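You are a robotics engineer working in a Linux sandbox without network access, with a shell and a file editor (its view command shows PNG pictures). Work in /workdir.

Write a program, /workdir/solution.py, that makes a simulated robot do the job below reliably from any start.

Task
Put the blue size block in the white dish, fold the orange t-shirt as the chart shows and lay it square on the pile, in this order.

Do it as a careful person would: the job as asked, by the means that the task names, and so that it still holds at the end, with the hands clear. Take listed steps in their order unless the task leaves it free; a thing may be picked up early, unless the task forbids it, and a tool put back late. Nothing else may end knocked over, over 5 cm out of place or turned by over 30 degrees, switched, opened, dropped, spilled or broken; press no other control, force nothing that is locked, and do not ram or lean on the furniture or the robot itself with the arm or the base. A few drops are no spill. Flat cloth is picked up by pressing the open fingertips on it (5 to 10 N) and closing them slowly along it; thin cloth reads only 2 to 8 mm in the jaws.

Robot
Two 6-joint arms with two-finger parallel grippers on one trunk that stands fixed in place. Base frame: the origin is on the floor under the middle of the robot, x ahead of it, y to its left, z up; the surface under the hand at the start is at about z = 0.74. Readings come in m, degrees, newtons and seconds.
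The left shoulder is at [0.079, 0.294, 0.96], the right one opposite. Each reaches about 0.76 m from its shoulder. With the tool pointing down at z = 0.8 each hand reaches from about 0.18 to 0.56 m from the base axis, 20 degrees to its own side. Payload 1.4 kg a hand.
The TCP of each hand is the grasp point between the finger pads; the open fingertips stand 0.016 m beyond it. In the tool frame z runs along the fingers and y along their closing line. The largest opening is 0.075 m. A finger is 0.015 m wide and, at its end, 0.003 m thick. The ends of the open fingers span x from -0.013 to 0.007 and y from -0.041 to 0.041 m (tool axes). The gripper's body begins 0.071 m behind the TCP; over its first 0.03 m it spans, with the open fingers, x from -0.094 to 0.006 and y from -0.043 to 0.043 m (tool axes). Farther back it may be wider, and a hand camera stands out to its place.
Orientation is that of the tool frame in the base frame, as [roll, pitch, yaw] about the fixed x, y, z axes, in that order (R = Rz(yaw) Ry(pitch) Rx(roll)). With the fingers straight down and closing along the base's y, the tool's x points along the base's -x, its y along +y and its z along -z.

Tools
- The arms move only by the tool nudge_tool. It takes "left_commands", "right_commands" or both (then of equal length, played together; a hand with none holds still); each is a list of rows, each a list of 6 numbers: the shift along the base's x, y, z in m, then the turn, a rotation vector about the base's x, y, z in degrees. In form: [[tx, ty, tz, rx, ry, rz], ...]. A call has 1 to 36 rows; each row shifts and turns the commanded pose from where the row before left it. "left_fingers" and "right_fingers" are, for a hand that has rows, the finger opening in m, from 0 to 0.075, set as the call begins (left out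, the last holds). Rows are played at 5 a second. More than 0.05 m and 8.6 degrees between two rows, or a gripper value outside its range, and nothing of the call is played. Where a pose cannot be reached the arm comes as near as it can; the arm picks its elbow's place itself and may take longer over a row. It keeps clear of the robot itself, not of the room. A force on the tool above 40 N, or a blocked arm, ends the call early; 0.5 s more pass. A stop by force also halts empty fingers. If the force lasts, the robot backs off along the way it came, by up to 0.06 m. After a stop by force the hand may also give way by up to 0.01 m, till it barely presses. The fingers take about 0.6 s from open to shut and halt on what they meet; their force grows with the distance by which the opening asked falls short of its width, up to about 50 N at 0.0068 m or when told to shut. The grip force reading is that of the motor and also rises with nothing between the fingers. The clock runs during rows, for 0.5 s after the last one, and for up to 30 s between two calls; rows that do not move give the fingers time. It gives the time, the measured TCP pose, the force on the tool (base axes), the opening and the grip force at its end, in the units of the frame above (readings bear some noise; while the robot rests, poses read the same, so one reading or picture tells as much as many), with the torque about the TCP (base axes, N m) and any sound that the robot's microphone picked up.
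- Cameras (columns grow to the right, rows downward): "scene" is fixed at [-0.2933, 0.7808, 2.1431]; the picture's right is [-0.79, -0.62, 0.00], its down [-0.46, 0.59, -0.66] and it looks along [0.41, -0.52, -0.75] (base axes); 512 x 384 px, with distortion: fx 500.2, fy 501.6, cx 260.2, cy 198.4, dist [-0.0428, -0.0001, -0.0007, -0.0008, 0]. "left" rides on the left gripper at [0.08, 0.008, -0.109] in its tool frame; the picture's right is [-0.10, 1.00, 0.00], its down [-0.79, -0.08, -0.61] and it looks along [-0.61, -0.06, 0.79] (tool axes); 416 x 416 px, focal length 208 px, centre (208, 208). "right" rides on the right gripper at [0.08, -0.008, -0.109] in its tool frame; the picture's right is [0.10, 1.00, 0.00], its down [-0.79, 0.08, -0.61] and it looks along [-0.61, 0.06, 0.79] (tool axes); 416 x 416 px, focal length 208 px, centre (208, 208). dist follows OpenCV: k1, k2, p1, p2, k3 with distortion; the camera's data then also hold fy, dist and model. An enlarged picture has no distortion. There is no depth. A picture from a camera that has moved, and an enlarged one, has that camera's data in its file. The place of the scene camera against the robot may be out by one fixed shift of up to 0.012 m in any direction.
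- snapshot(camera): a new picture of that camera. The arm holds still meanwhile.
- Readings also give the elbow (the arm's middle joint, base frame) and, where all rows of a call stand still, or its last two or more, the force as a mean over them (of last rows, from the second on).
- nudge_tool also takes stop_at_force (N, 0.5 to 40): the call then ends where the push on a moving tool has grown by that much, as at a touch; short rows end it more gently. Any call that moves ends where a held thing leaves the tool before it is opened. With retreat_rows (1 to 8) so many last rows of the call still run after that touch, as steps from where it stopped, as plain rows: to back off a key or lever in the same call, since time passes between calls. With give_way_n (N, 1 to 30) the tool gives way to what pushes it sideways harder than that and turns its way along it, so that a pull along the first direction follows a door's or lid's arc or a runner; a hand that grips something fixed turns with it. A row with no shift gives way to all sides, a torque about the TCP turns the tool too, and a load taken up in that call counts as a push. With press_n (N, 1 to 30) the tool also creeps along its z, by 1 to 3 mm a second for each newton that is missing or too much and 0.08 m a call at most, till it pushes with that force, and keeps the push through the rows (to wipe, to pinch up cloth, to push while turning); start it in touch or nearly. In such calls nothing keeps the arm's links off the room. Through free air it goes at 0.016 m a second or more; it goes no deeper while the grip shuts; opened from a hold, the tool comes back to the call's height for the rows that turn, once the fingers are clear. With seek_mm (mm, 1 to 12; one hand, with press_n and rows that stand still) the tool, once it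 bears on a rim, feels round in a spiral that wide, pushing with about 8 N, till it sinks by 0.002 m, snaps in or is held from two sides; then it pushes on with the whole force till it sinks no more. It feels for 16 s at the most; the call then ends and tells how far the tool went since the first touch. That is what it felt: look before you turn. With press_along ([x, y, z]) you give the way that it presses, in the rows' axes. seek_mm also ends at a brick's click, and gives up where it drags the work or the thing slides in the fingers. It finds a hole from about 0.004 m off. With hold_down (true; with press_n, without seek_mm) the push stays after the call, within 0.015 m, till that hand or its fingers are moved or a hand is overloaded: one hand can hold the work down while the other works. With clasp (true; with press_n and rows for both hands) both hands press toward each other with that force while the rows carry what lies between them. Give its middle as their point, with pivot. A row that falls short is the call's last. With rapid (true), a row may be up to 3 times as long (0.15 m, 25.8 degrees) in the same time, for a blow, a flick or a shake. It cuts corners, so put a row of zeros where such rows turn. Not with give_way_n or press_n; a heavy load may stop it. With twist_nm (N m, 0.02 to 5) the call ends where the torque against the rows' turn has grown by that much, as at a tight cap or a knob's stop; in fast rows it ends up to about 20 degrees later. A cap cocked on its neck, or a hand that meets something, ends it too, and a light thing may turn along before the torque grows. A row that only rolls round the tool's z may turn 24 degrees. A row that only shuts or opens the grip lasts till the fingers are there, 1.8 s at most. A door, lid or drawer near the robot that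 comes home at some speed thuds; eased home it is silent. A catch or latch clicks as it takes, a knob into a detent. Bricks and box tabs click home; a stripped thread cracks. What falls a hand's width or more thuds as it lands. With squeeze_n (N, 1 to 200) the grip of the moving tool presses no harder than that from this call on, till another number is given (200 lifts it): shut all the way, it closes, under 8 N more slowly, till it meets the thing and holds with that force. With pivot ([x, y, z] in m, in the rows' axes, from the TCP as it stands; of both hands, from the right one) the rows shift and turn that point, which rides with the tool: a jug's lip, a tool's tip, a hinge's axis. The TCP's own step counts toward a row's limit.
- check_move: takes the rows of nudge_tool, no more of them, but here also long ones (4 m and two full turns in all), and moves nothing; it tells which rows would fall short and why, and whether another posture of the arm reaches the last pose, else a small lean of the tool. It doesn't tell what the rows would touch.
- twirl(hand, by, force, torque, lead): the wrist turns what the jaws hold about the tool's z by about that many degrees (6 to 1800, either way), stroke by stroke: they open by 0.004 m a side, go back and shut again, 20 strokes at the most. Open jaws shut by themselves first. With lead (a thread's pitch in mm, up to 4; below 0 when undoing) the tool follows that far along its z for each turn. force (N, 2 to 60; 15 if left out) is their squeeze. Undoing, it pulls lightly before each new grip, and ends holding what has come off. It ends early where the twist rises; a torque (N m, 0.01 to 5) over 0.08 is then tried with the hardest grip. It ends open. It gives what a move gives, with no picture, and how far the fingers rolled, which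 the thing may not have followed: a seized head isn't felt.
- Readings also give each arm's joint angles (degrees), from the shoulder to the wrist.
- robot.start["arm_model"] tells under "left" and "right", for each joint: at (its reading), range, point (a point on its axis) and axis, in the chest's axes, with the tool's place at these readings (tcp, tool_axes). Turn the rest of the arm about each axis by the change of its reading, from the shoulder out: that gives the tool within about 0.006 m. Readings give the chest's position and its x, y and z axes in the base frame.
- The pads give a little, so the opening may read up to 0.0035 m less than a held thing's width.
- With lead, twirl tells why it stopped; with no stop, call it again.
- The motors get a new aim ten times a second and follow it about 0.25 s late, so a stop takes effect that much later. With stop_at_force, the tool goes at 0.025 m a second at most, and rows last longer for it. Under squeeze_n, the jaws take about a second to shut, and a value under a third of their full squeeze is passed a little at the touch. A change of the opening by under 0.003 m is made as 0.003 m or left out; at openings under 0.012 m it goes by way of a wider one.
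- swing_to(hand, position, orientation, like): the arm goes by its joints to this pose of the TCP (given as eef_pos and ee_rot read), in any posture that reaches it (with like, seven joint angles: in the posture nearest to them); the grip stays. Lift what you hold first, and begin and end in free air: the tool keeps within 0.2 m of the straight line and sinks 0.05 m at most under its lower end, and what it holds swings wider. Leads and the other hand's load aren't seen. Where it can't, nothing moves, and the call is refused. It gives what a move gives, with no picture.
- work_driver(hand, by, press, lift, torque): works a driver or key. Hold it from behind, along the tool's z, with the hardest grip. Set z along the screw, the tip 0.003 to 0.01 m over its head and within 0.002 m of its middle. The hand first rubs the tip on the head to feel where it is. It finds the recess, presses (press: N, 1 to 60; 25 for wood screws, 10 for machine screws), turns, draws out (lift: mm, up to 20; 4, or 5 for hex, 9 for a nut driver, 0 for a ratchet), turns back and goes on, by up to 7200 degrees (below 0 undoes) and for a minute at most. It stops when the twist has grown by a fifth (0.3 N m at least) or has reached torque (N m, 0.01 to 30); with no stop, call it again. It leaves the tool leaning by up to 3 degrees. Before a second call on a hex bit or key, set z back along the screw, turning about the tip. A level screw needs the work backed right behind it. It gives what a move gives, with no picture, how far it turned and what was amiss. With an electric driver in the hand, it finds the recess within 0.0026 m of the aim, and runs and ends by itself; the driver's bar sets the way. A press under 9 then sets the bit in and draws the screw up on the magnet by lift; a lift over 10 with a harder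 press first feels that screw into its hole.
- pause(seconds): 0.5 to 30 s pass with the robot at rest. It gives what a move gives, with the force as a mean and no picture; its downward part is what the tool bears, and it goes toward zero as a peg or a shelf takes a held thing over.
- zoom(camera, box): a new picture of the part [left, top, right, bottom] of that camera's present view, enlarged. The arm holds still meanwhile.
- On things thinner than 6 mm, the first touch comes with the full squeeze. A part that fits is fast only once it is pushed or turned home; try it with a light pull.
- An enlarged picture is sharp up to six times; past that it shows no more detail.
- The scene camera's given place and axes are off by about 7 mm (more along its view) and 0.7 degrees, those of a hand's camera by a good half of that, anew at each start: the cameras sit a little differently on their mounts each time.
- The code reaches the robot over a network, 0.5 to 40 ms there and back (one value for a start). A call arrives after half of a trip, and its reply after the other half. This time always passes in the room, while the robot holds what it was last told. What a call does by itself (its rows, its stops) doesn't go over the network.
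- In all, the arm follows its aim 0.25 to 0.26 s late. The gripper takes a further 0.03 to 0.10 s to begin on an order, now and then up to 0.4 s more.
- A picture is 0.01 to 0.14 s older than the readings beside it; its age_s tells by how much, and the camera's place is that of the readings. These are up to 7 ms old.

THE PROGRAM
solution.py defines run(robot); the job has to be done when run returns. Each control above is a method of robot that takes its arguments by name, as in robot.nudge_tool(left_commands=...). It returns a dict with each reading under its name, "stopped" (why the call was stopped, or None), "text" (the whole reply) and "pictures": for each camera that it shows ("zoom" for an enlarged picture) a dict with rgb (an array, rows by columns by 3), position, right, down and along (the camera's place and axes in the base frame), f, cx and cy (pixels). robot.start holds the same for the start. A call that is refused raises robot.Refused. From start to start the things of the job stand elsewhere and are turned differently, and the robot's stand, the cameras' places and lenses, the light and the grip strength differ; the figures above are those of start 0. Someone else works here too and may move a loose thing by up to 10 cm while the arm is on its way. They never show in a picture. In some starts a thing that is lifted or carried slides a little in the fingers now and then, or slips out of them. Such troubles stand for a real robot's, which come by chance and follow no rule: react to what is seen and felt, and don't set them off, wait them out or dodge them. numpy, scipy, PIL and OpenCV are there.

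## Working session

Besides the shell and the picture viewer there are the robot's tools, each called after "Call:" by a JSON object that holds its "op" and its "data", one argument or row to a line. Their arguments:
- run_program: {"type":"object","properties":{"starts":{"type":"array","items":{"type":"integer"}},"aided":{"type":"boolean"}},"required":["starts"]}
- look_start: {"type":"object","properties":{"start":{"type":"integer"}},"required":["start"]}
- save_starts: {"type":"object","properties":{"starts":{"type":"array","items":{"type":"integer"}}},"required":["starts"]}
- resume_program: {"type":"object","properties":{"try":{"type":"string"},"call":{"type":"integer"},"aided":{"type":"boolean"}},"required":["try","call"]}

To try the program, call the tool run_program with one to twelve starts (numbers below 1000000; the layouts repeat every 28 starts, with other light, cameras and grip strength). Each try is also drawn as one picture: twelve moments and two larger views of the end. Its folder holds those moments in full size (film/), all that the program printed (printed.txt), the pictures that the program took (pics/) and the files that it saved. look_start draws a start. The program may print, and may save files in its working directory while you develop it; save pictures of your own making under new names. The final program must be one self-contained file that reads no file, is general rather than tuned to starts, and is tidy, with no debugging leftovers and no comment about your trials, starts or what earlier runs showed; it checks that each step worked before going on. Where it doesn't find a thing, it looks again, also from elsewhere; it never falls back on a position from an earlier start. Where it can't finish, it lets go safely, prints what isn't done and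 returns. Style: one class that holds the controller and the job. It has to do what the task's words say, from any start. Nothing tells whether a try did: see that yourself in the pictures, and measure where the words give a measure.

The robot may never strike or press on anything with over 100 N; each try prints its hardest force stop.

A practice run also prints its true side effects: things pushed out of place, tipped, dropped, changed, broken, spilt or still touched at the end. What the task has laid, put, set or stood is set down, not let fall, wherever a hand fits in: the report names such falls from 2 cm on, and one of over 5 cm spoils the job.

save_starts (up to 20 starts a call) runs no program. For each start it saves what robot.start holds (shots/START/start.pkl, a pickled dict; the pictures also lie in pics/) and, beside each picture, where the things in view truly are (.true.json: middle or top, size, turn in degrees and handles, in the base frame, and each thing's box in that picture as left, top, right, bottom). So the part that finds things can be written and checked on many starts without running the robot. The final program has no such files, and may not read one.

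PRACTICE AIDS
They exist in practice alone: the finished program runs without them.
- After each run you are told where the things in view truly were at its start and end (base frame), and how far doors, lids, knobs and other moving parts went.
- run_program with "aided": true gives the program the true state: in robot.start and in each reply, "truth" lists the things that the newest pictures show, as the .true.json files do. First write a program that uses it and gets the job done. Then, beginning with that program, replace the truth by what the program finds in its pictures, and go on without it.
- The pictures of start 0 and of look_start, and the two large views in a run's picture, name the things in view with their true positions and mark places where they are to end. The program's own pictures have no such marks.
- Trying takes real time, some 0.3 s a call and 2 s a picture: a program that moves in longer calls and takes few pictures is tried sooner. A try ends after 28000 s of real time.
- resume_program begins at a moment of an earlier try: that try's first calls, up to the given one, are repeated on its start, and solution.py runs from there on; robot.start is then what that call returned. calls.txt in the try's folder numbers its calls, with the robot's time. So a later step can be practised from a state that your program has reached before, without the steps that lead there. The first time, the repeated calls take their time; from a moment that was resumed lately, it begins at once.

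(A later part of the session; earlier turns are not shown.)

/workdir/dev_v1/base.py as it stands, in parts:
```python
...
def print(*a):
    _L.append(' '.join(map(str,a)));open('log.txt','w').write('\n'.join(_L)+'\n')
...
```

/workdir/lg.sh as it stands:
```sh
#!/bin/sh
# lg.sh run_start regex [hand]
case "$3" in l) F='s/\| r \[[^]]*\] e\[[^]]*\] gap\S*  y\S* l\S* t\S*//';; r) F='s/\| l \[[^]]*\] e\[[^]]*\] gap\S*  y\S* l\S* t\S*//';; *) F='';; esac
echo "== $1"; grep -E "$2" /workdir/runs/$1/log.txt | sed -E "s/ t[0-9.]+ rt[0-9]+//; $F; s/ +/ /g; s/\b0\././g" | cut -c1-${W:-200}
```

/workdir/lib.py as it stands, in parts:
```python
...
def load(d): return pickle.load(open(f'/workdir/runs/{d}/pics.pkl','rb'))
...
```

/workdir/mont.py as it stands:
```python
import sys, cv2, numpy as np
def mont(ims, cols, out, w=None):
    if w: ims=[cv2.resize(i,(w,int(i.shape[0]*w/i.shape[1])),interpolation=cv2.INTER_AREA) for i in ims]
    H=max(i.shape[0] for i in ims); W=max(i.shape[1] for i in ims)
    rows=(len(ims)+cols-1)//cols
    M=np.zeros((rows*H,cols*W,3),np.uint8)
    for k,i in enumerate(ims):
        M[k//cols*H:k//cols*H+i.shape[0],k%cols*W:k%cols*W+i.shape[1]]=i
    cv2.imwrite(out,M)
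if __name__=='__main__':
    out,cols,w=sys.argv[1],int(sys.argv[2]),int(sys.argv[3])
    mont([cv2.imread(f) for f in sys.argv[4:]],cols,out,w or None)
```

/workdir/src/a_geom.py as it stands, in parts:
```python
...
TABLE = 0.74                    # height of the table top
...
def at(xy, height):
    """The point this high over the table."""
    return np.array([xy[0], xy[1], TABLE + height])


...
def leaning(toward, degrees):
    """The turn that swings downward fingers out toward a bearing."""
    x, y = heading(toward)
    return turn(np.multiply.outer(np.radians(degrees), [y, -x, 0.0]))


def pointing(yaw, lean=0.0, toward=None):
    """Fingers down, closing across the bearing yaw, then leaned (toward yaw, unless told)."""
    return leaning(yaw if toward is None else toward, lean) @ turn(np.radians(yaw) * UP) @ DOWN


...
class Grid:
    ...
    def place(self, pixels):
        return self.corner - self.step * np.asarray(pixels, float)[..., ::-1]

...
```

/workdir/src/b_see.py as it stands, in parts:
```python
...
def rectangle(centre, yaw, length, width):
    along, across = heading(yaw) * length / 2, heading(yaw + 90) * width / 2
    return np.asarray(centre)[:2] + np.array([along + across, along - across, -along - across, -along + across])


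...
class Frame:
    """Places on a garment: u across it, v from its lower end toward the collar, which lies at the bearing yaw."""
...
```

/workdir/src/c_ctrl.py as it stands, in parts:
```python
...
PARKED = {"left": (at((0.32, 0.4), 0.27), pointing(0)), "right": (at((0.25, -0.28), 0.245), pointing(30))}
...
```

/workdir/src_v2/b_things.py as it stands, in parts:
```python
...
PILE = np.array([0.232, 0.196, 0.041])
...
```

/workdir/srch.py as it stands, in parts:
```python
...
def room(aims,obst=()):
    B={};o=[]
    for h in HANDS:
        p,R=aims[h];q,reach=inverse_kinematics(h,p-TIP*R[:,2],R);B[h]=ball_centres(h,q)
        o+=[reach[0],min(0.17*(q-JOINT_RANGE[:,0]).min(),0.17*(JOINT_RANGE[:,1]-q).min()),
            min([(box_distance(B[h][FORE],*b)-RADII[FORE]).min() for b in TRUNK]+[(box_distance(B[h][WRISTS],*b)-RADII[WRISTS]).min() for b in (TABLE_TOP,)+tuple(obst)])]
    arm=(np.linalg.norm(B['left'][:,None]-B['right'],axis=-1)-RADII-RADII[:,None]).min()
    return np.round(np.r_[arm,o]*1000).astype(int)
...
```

View /workdir/v/a.png

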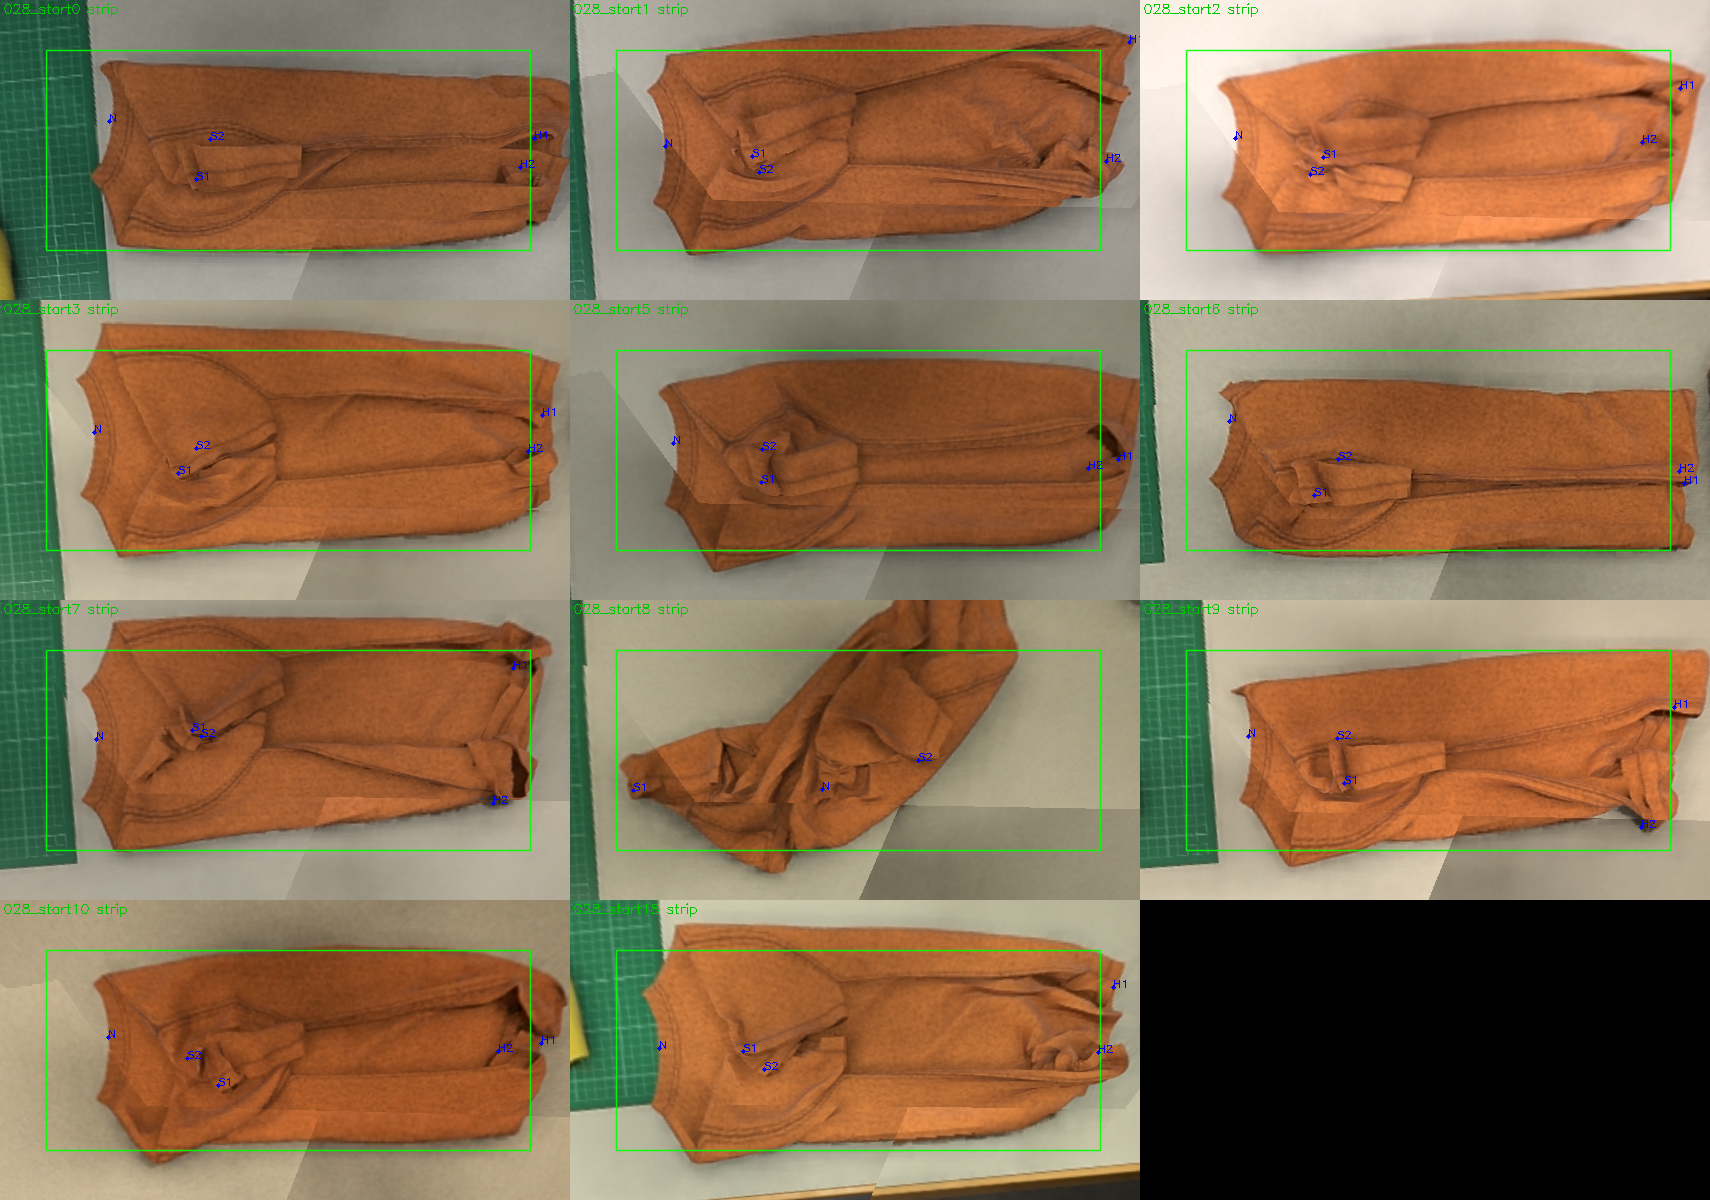

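View /workdir/v/b.png

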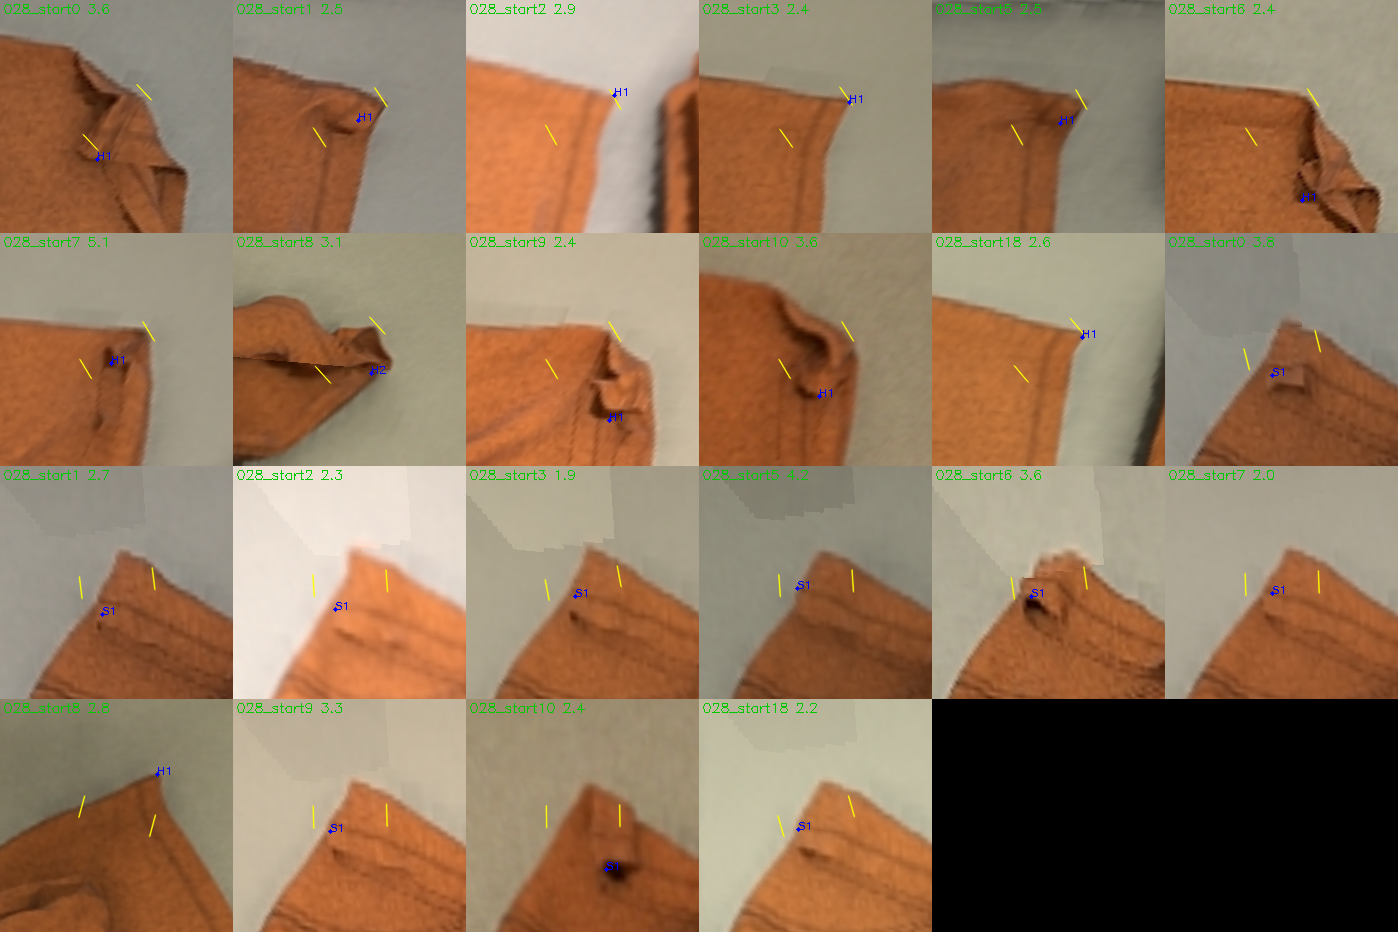

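```bash
cd /workdir && python3 - <<'E'
from lib import *
for d in sorted(glob.glob('runs/02[678]_*')):
    if not os.path.exists(d+'/pics.pkl'): continue
    A=load(d[5:]);P=[p for p in A if p['tag']=='tip']
    if not P: continue
    ST=pickle.load(open(d+'/states.pkl','rb'));st=ST[max(n for n in ST if n<=P[0]['call'])]['state']
    t=P[0]['truth']['orange t-shirt'];L=st['aim']['left'][0];T=P[0]['truth']
    dish=rectangle(T['white dish']['centre'],T['white dish']['yaw'],*T['white dish']['size'][:2])
    print(d[5:],'edge',round(st['edge'],3),'hem',round(st['hem_y'],3),'H2-(x,hem)',np.array(t['own_corners'][1])-[L[0],st['hem_y'],TABLE],'dish ymax-hem',round(dish[:,1].max()-st['hem_y'],3),'x',dish[:,0].min().round(2))
E
```

```text
026_start0 edge 0.154 hem 0.128 H2-(x,hem) [-0.071  0.008  0.002] dish ymax-hem -0.276 x 0.52
026_start18 edge 0.274 hem 0.133 H2-(x,hem) [-0.054 -0.001  0.002] dish ymax-hem -0.275 x 0.66
026_start2 edge 0.272 hem 0.008 H2-(x,hem) [-0.037 -0.019  0.002] dish ymax-hem -0.127 x 0.64
026_start3 edge 0.172 hem 0.083 H2-(x,hem) [-0.07   0.056  0.001] dish ymax-hem -0.176 x 0.53
026_start4 edge 0.158 hem 0.0 H2-(x,hem) [-0.072  0.058  0.001] dish ymax-hem -0.161 x 0.52
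026_start5 edge 0.16 hem 0.018 H2-(x,hem) [0.023 0.36  0.002] dish ymax-hem -0.12 x 0.49
026_start6 edge 0.222 hem 0.047 H2-(x,hem) [-0.031 -0.007  0.003] dish ymax-hem -0.188 x 0.56
026_start9 edge 0.222 hem 0.0 H2-(x,hem) [-0.074  0.002  0.002] dish ymax-hem -0.145 x 0.57
027_start0 edge 0.154 hem 0.129 H2-(x,hem) [-0.043 -0.004  0.003] dish ymax-hem -0.277 x 0.52
027_start18 edge 0.272 hem 0.134 H2-(x,hem) [-0.038 -0.005  0.002] dish ymax-hem -0.276 x 0.66
027_start2 edge 0.272 hem 0.008 H2-(x,hem) [-0.03   0.041  0.006] dish ymax-hem -0.128 x 0.65
027_start3 edge 0.172 hem 0.085 H2-(x,hem) [-0.069 -0.013  0.005] dish ymax-hem -0.178 x 0.53
027_start4 edge 0.158 hem 0.0 H2-(x,hem) [-0.104  0.017  0.003] dish ymax-hem -0.161 x 0.52
027_start5 edge 0.16 hem 0.019 H2-(x,hem) [-0.038 -0.009  0.006] dish ymax-hem -0.12 x 0.49
027_start6 edge 0.222 hem 0.048 H2-(x,hem) [-0.066 -0.007  0.002] dish ymax-hem -0.189 x 0.56
027_start7 edge 0.224 hem 0.0 H2-(x,hem) [-0.009 -0.01   0.002] dish ymax-hem -0.263 x 0.56
028_start0 edge 0.154 hem 0.129 H2-(x,hem) [-0.03   0.006  0.002] dish ymax-hem -0.277 x 0.52
028_start1 edge 0.156 hem 0.047 H2-(x,hem) [-0.031 -0.011  0.002] dish ymax-hem -0.167 x 0.51
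028_start10 edge 0.172 hem 0.0 H2-(x,hem) [-0.054 -0.013  0.002] dish ymax-hem -0.126 x 0.56
028_start18 edge 0.274 hem 0.134 H2-(x,hem) [-0.055  0.011  0.002] dish ymax-hem -0.276 x 0.66
028_start2 edge 0.272 hem 0.008 H2-(x,hem) [-0.047  0.004  0.004] dish ymax-hem -0.128 x 0.65
028_start3 edge 0.172 hem 0.084 H2-(x,hem) [-0.056  0.009  0.006] dish ymax-hem -0.177 x 0.53
028_start5 edge 0.16 hem 0.018 H2-(x,hem) [-0.061 -0.004  0.003] dish ymax-hem -0.12 x 0.49
028_start6 edge 0.222 hem 0.047 H2-(x,hem) [-0.057 -0.017  0.003] dish ymax-hem -0.188 x 0.56
028_start7 edge 0.224 hem 0.0 H2-(x,hem) [-0.053  0.006  0.003] dish ymax-hem -0.263 x 0.56
028_start8 edge 0.172 hem 0.0 H2-(x,hem) [-0.045 -0.017  0.002] dish ymax-hem -0.054 x 0.55
028_start9 edge 0.222 hem 0.0 H2-(x,hem) [-0.063  0.015  0.003] dish ymax-hem -0.145 x 0.57
```

```bash
cd /workdir && for i in 3 6 1 7; do W=230 ./lg.sh 028_start$i "^#.* (shake|H1) " | tail -n 11 | grep -v "gap75.0 y[^|]*| r.*gap75" | cut -c1-150; done
```

```text
#68 shake | l [.378 .542 .925] e[-2 -2 0] gap2.6 y1 l-0 t-1 | r [.338 .112 .744] e[0 1 8] gap5.0 y63 l5 t0 
#69 shake | l [.301 .695 1.132] e[ 2 -10 -7] gap2.4 y47 l42 t-3 | r [.282 .179 1.137] e[ 2 5 -3] gap5.0 y50 l49 t15 
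#70 shake | l [.219 .79 1.074] e[ 0 -5 -1] gap2.4 y13 l19 t29 | r [.199 .287 1.076] e[-1 2 1] gap4.8 y50 l50 t25 
#71 shake | l [.676 .514 .761] e[-1 0 1] gap2.4 y-26 l30 t26 | r [.334 .138 .762] e[-1 3 2] gap4.8 y50 l10 t1 
#72 shake | l [.679 .514 .879] e[ 2 0 -1] gap74.9 y-28 l33 t30 | r [.334 .137 .763] e[-1 3 2] gap4.8 y50 l10 t1 
#77 H1 | l [.334 .443 .869] e[ 3 4 -1] gap74.9 y-0 l-0 t0 | r [.334 .137 .762] e[-1 3 2] gap4.8 y50 l9 t1 
#79 H1 | l [.339 .423 .743] e[ 2 2 10] gap30.2 y-42 l0 t0 | r [.334 .138 .762] e[-1 3 2] gap4.8 y50 l10 t1 
#80 H1 | l [.338 .422 .743] e[1 1 4] gap30.2 y-42 l0 t0 | r [.334 .138 .762] e[-1 3 2] gap4.8 y50 l10 t1 
#81 H1 | l [.337 .423 .744] e[0 1 4] gap3.6 y-42 l0 t0 | r [.334 .138 .762] e[-1 3 2] gap4.8 y50 l10 t1 
#82 H1 | l [.59 .079 .754] e[-8 3 0] gap3.6 y-42 l25 t1 | r [.315 .094 .759] e[ 7 1 -1] gap5.0 y48 l17 t6 
#83 H1 | l [.599 .073 .879] e[ 0 -2 5] gap74.9 y-44 l37 t-2 | r [.307 .091 .875] e[ 0 -1 -5] gap74.9 y49 l16 t12 
#59 shake | l [.298 .665 1.133] e[ 0 -10 -7] gap3.3 y29 l36 t7 | r [.279 .151 1.13 ] e[ -1 4 -10] gap3.3 y46 l43 t18 
#60 shake | l [.225 .761 1.075] e[ 0 -5 0] gap3.0 y15 l16 t25 | r [.205 .257 1.073] e[-2 0 -2] gap3.3 y50 l45 t23 
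#61 shake | l [.685 .485 .761] e[-4 0 1] gap3.0 y-25 l28 t22 | r [.346 .109 .759] e[-1 1 -1] gap3.3 y50 l4 t1 
#62 shake | l [.688 .485 .88 ] e[ 0 -1 0] gap74.7 y-26 l32 t27 | r [.346 .109 .759] e[-1 1 -1] gap3.3 y50 l4 t1 
#67 H1 | l [.346 .412 .867] e[ 2 0 -3] gap74.7 y0 l-0 t0 | r [.346 .109 .759] e[ 0 1 -1] gap3.3 y50 l4 t1 
#68 H1 | l [.346 .412 .867] e[ 2 0 -3] gap74.7 y0 l-0 t0 | r [.346 .109 .759] e[ 0 1 -1] gap3.3 y50 l4 t1 
#70 H1 | l [.335 .396 .742] e[1 0 9] gap30.3 y-42 l0 t0 | r [.346 .109 .759] e[ 0 1 -1] gap3.3 y50 l4 t1 
#71 H1 | l [.334 .396 .742] e[0 1 4] gap30.3 y-42 l0 t0 | r [.346 .109 .759] e[ 0 1 -1] gap3.3 y50 l4 t1 
#72 H1 | l [.334 .396 .743] e[0 0 4] gap3.3 y-42 l-0 t0 | r [.346 .109 .759] e[ 0 1 -1] gap3.3 y50 l4 t1 
#73 H1 | l [.628 .051 .753] e[-8 4 -2] gap3.3 y-42 l29 t2 | r [.349 .047 .754] e[ 5 0 -6] gap3.3 y49 l13 t1 
#54 shake | l [.381 .504 .926] e[ 0 -2 1] gap2.5 y0 l0 t-0 | r [.368 .069 .745] e[1 3 7] gap3.2 y89 l1 t-0 
#55 shake | l [.299 .664 1.134] e[ 1 -12 -6] gap2.5 y22 l36 t7 | r [.278 .155 1.135] e[-2 8 -4] gap3.0 y49 l45 t14 
#56 shake | l [.217 .754 1.072] e[ 0 -6 -3] gap2.5 y12 l13 t24 | r [.196 .261 1.075] e[-4 3 0] gap3.0 y48 l44 t24 
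#57 shake | l [.669 .48 .76 ] e[-3 -1 -1] gap2.5 y-25 l26 t20 | r [.333 .112 .763] e[-3 5 3] gap3.0 y50 l3 t1 
#58 shake | l [.673 .48 .878] e[ 1 0 -2] gap74.9 y-26 l30 t25 | r [.334 .111 .762] e[-2 4 2] gap3.0 y50 l3 t1 
#63 H1 | l [.333 .411 .868] e[ 1 0 -2] gap74.9 y-0 l-0 t-0 | r [.334 .112 .761] e[-1 4 2] gap3.0 y50 l3 t1 
#65 H1 | l [.336 .392 .744] e[ 1 2 11] gap30.2 y-42 l0 t0 | r [.334 .112 .761] e[-1 4 2] gap3.0 y50 l3 t1 
#66 H1 | l [.334 .391 .744] e[0 1 4] gap30.2 y-42 l-0 t-0 | r [.334 .112 .761] e[-1 4 2] gap3.0 y50 l3 t1 
#67 H1 | l [.333 .391 .744] e[0 1 4] gap2.9 y-42 l-0 t-0 | r [.334 .112 .761] e[-1 4 2] gap3.0 y50 l3 t1 
#68 H1 | l [.577 .038 .752] e[-5 5 -2] gap2.7 y-42 l24 t0 | r [.296 .061 .758] e[ 4 0 -2] gap3.0 y48 l13 t4 
#64 shake | l [.38 .455 .926] e[ 0 -5 1] gap2.7 y0 l0 t-1 | r [.343 .022 .741] e[-3 1 7] gap6.5 y67 l0 t0 
#65 shake | l [.299 .616 1.136] e[ 0 -13 -4] gap2.7 y28 l29 t14 | r [.28 .106 1.133] e[ 0 6 -7] gap4.4 y55 l41 t-1 
#66 shake | l [.227 .705 1.075] e[ 0 -9 0] gap2.7 y14 l13 t19 | r [.206 .212 1.076] e[-3 2 0] gap4.4 y48 l39 t18 
#67 shake | l [.684 .433 .759] e[-3 -2 0] gap2.7 y-25 l30 t21 | r [.348 .063 .761] e[-1 3 1] gap4.4 y50 l1 t0 
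#68 shake | l [.687 .438 .877] e[ 0 2 -3] gap75.1 y-26 l34 t25 | r [.347 .062 .76 ] e[-2 2 0] gap4.4 y50 l0 t0 
#74 H1 | l [.347 .365 .871] e[1 0 1] gap75.1 y0 l-0 t0 | r [.347 .062 .76 ] e[-3 2 0] gap4.4 y50 l0 t0 
#76 H1 | l [.356 .338 .743] e[ 1 0 10] gap30.3 y-42 l0 t0 | r [.347 .062 .76 ] e[-3 2 0] gap4.4 y50 l0 t0 
#77 H1 | l [.356 .337 .743] e[ 2 -1 4] gap30.3 y-42 l0 t0 | r [.347 .062 .76 ] e[-3 2 0] gap4.4 y50 l0 t0 
#78 H1 | l [.355 .337 .743] e[ 1 -1 4] gap3.4 y-42 l0 t-0 | r [.347 .062 .76 ] e[-3 2 0] gap4.4 y50 l0 t0 
#79 H1 | l [.627 .002 .753] e[-9 2 -1] gap3.1 y-42 l37 t2 | r [.35 .001 .757] e[ 5 1 -3] gap4.4 y49 l11 t1 
#81 H1 | l [ .65 -.005 .882] e[14 -5 8] gap75.1 y-43 l45 t3 | r [ .343 -.001 .88 ] e[-1 0 1] gap74.8 y49 l16 t2 
```

```bash
cd /workdir && cat > srch3.py <<'E'
from srch import *
for x0,y0 in((0.41,0.0),(0.40,0.11)):
    F=Frame((x0,y0),86);pile=(at((0.36,y0-0.05-0.1),0),0,PILE*[.5,.5,1])
    hs=0.075
    pl,pr=at(F.place([hs,.017]),0),at(F.place([-hs,.017]),0)
    print(x0,y0)
    for yl in(-135,-140,-145,-150,-155,-160):
        print('  pinch',yl,[room({'left':(pl,leaning(F.yaw,t)@pointing(F.yaw-90+yl,l)),'right':PARKED['right']},[pile])[1:4] for t,l in((0,0),(10,0),(10,-10),(10,10))])
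    for yr in(10,-10,-25):
       for lr in (10,20):
        res=[]
        for tilt in(0,15,30,45):
          for ll in(0,15,30):
            for yl in(-120,-135,-145):
                R=leaning(F.yaw,10)@pointing(F.yaw-90+yr,lr);L=leaning(F.yaw,-tilt)@pointing(F.yaw-90+yl,ll)
                r=room({'left':(pl+[0,0,.015],L),'right':(pr,R)},[pile]);res.append((min(r[0]-12,*r[1:],16)-tilt/20-yl/20,tilt,ll,yl,r))
        res.sort(key=lambda t:-t[0])
        print(' yr',yr,'lr',lr,*[f"t{t[1]} ll{t[2]} yl{t[3]} {t[4]}" for t in res[:2]],sep=' | ')
E
python3 srch3.py | sed 's/array//g'
```

```text
0.41 0.0
  pinch -135 [([30, 53, 27]), ([ 4, 29, 12]), ([ 9, 46, -5]), ([-4,  1, 25])]
  pinch -140 [([34, 38, 27]), ([ 8, 38, 12]), ([17, 56, -4]), ([-4, -2, 25])]
  pinch -145 [([37, 23, 27]), ([12, 32, 13]), ([25, 40, -3]), ([-4, -4, 26])]
  pinch -150 [([41,  7, 27]), ([15, 17, 13]), ([32, 24, -2]), ([-4, -6, 26])]
  pinch -155 [([44, -8, 27]), ([18,  2, 14]), ([39,  8, -1]), ([-4, -9, 27])]
  pinch -160 [([ 47, -24,  27]), ([ 22, -14,  15]), ([46, -8,  0]), ([ -4, -21,  27])]
 yr | 10 | lr | 10 | t0 ll30 yl-120 [ 18  12  47  72 146 199  37] | t30 ll30 yl-120 [ 16  43  21   3 146 199  37]
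 yr | 10 | lr | 20 | t15 ll30 yl-120 [ 28  33  44  39 180 185  23] | t0 ll30 yl-120 [ 31  12  47  72 180 185  23]
 yr | -10 | lr | 10 | t30 ll30 yl-120 [ 20  43  21   3 146 173  29] | t45 ll15 yl-120 [ 10  86  47   5 146 173  29]
 yr | -10 | lr | 20 | t15 ll30 yl-120 [ 18  33  44  39 167 162  24] | t0 ll30 yl-120 [ 16  12  47  72 167 162  24]
 yr | -25 | lr | 10 | t45 ll15 yl-120 [ 24  86  47   5 146 129  27] | t30 ll30 yl-120 [ 32  43  21   3 146 129  27]
 yr | -25 | lr | 20 | t15 ll30 yl-120 [ 18  33  44  39 155 117  34] | t45 ll15 yl-120 [ 26  86  47   5 155 117  34]
0.4 0.11
  pinch -135 [([99, 22, 27]), ([80, 34, 12]), ([92, 43, -5]), ([65, 23, 25])]
  pinch -140 [([103,   7,  27]), ([84, 18, 12]), ([100,  27,  -4]), ([65,  9, 26])]
  pinch -145 [([106,  -9,  27]), ([87,  3, 13]), ([107,  11,  -3]), ([65, -6, 26])]
  pinch -150 [([109, -25,  27]), ([ 90, -13,  13]), ([114,  -6,  -2]), ([ 65, -21,  26])]
  pinch -155 [([112, -41,  27]), ([ 94, -28,  14]), ([120, -23,  -1]), ([ 64, -36,  27])]
  pinch -160 [([115, -56,  27]), ([ 96, -44,  15]), ([127, -40,   0]), ([ 64, -50,  28])]
 yr | 10 | lr | 10 | t0 ll30 yl-120 [ 18  56  25  72  68 156  32] | t15 ll30 yl-120 [ 11  61  -5  39  68 156  32]
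 yr | 10 | lr | 20 | t0 ll30 yl-120 [ 31  56  25  72  95 192  13] | t0 ll15 yl-135 [ 14  69   2  59  95 192  13]
 yr | -10 | lr | 10 | t15 ll30 yl-120 [  5  61  -5  39  67 143  29] | t0 ll30 yl-120 [  2  56  25  72  67 143  29]
 yr | -10 | lr | 20 | t0 ll30 yl-120 [ 16  56  25  72  81 134  14] | t0 ll15 yl-120 [ 10  75  48  59  81 134  14]
 yr | -25 | lr | 10 | t15 ll30 yl-120 [13 61 -5 39 67 99 27] | t30 ll15 yl-120 [ 3 97  4 43 67 99 27]
 yr | -25 | lr | 20 | t0 ll30 yl-120 [10 56 25 72 69 88 24] | t15 ll30 yl-120 [18 61 -5 39 69 88 24]
```

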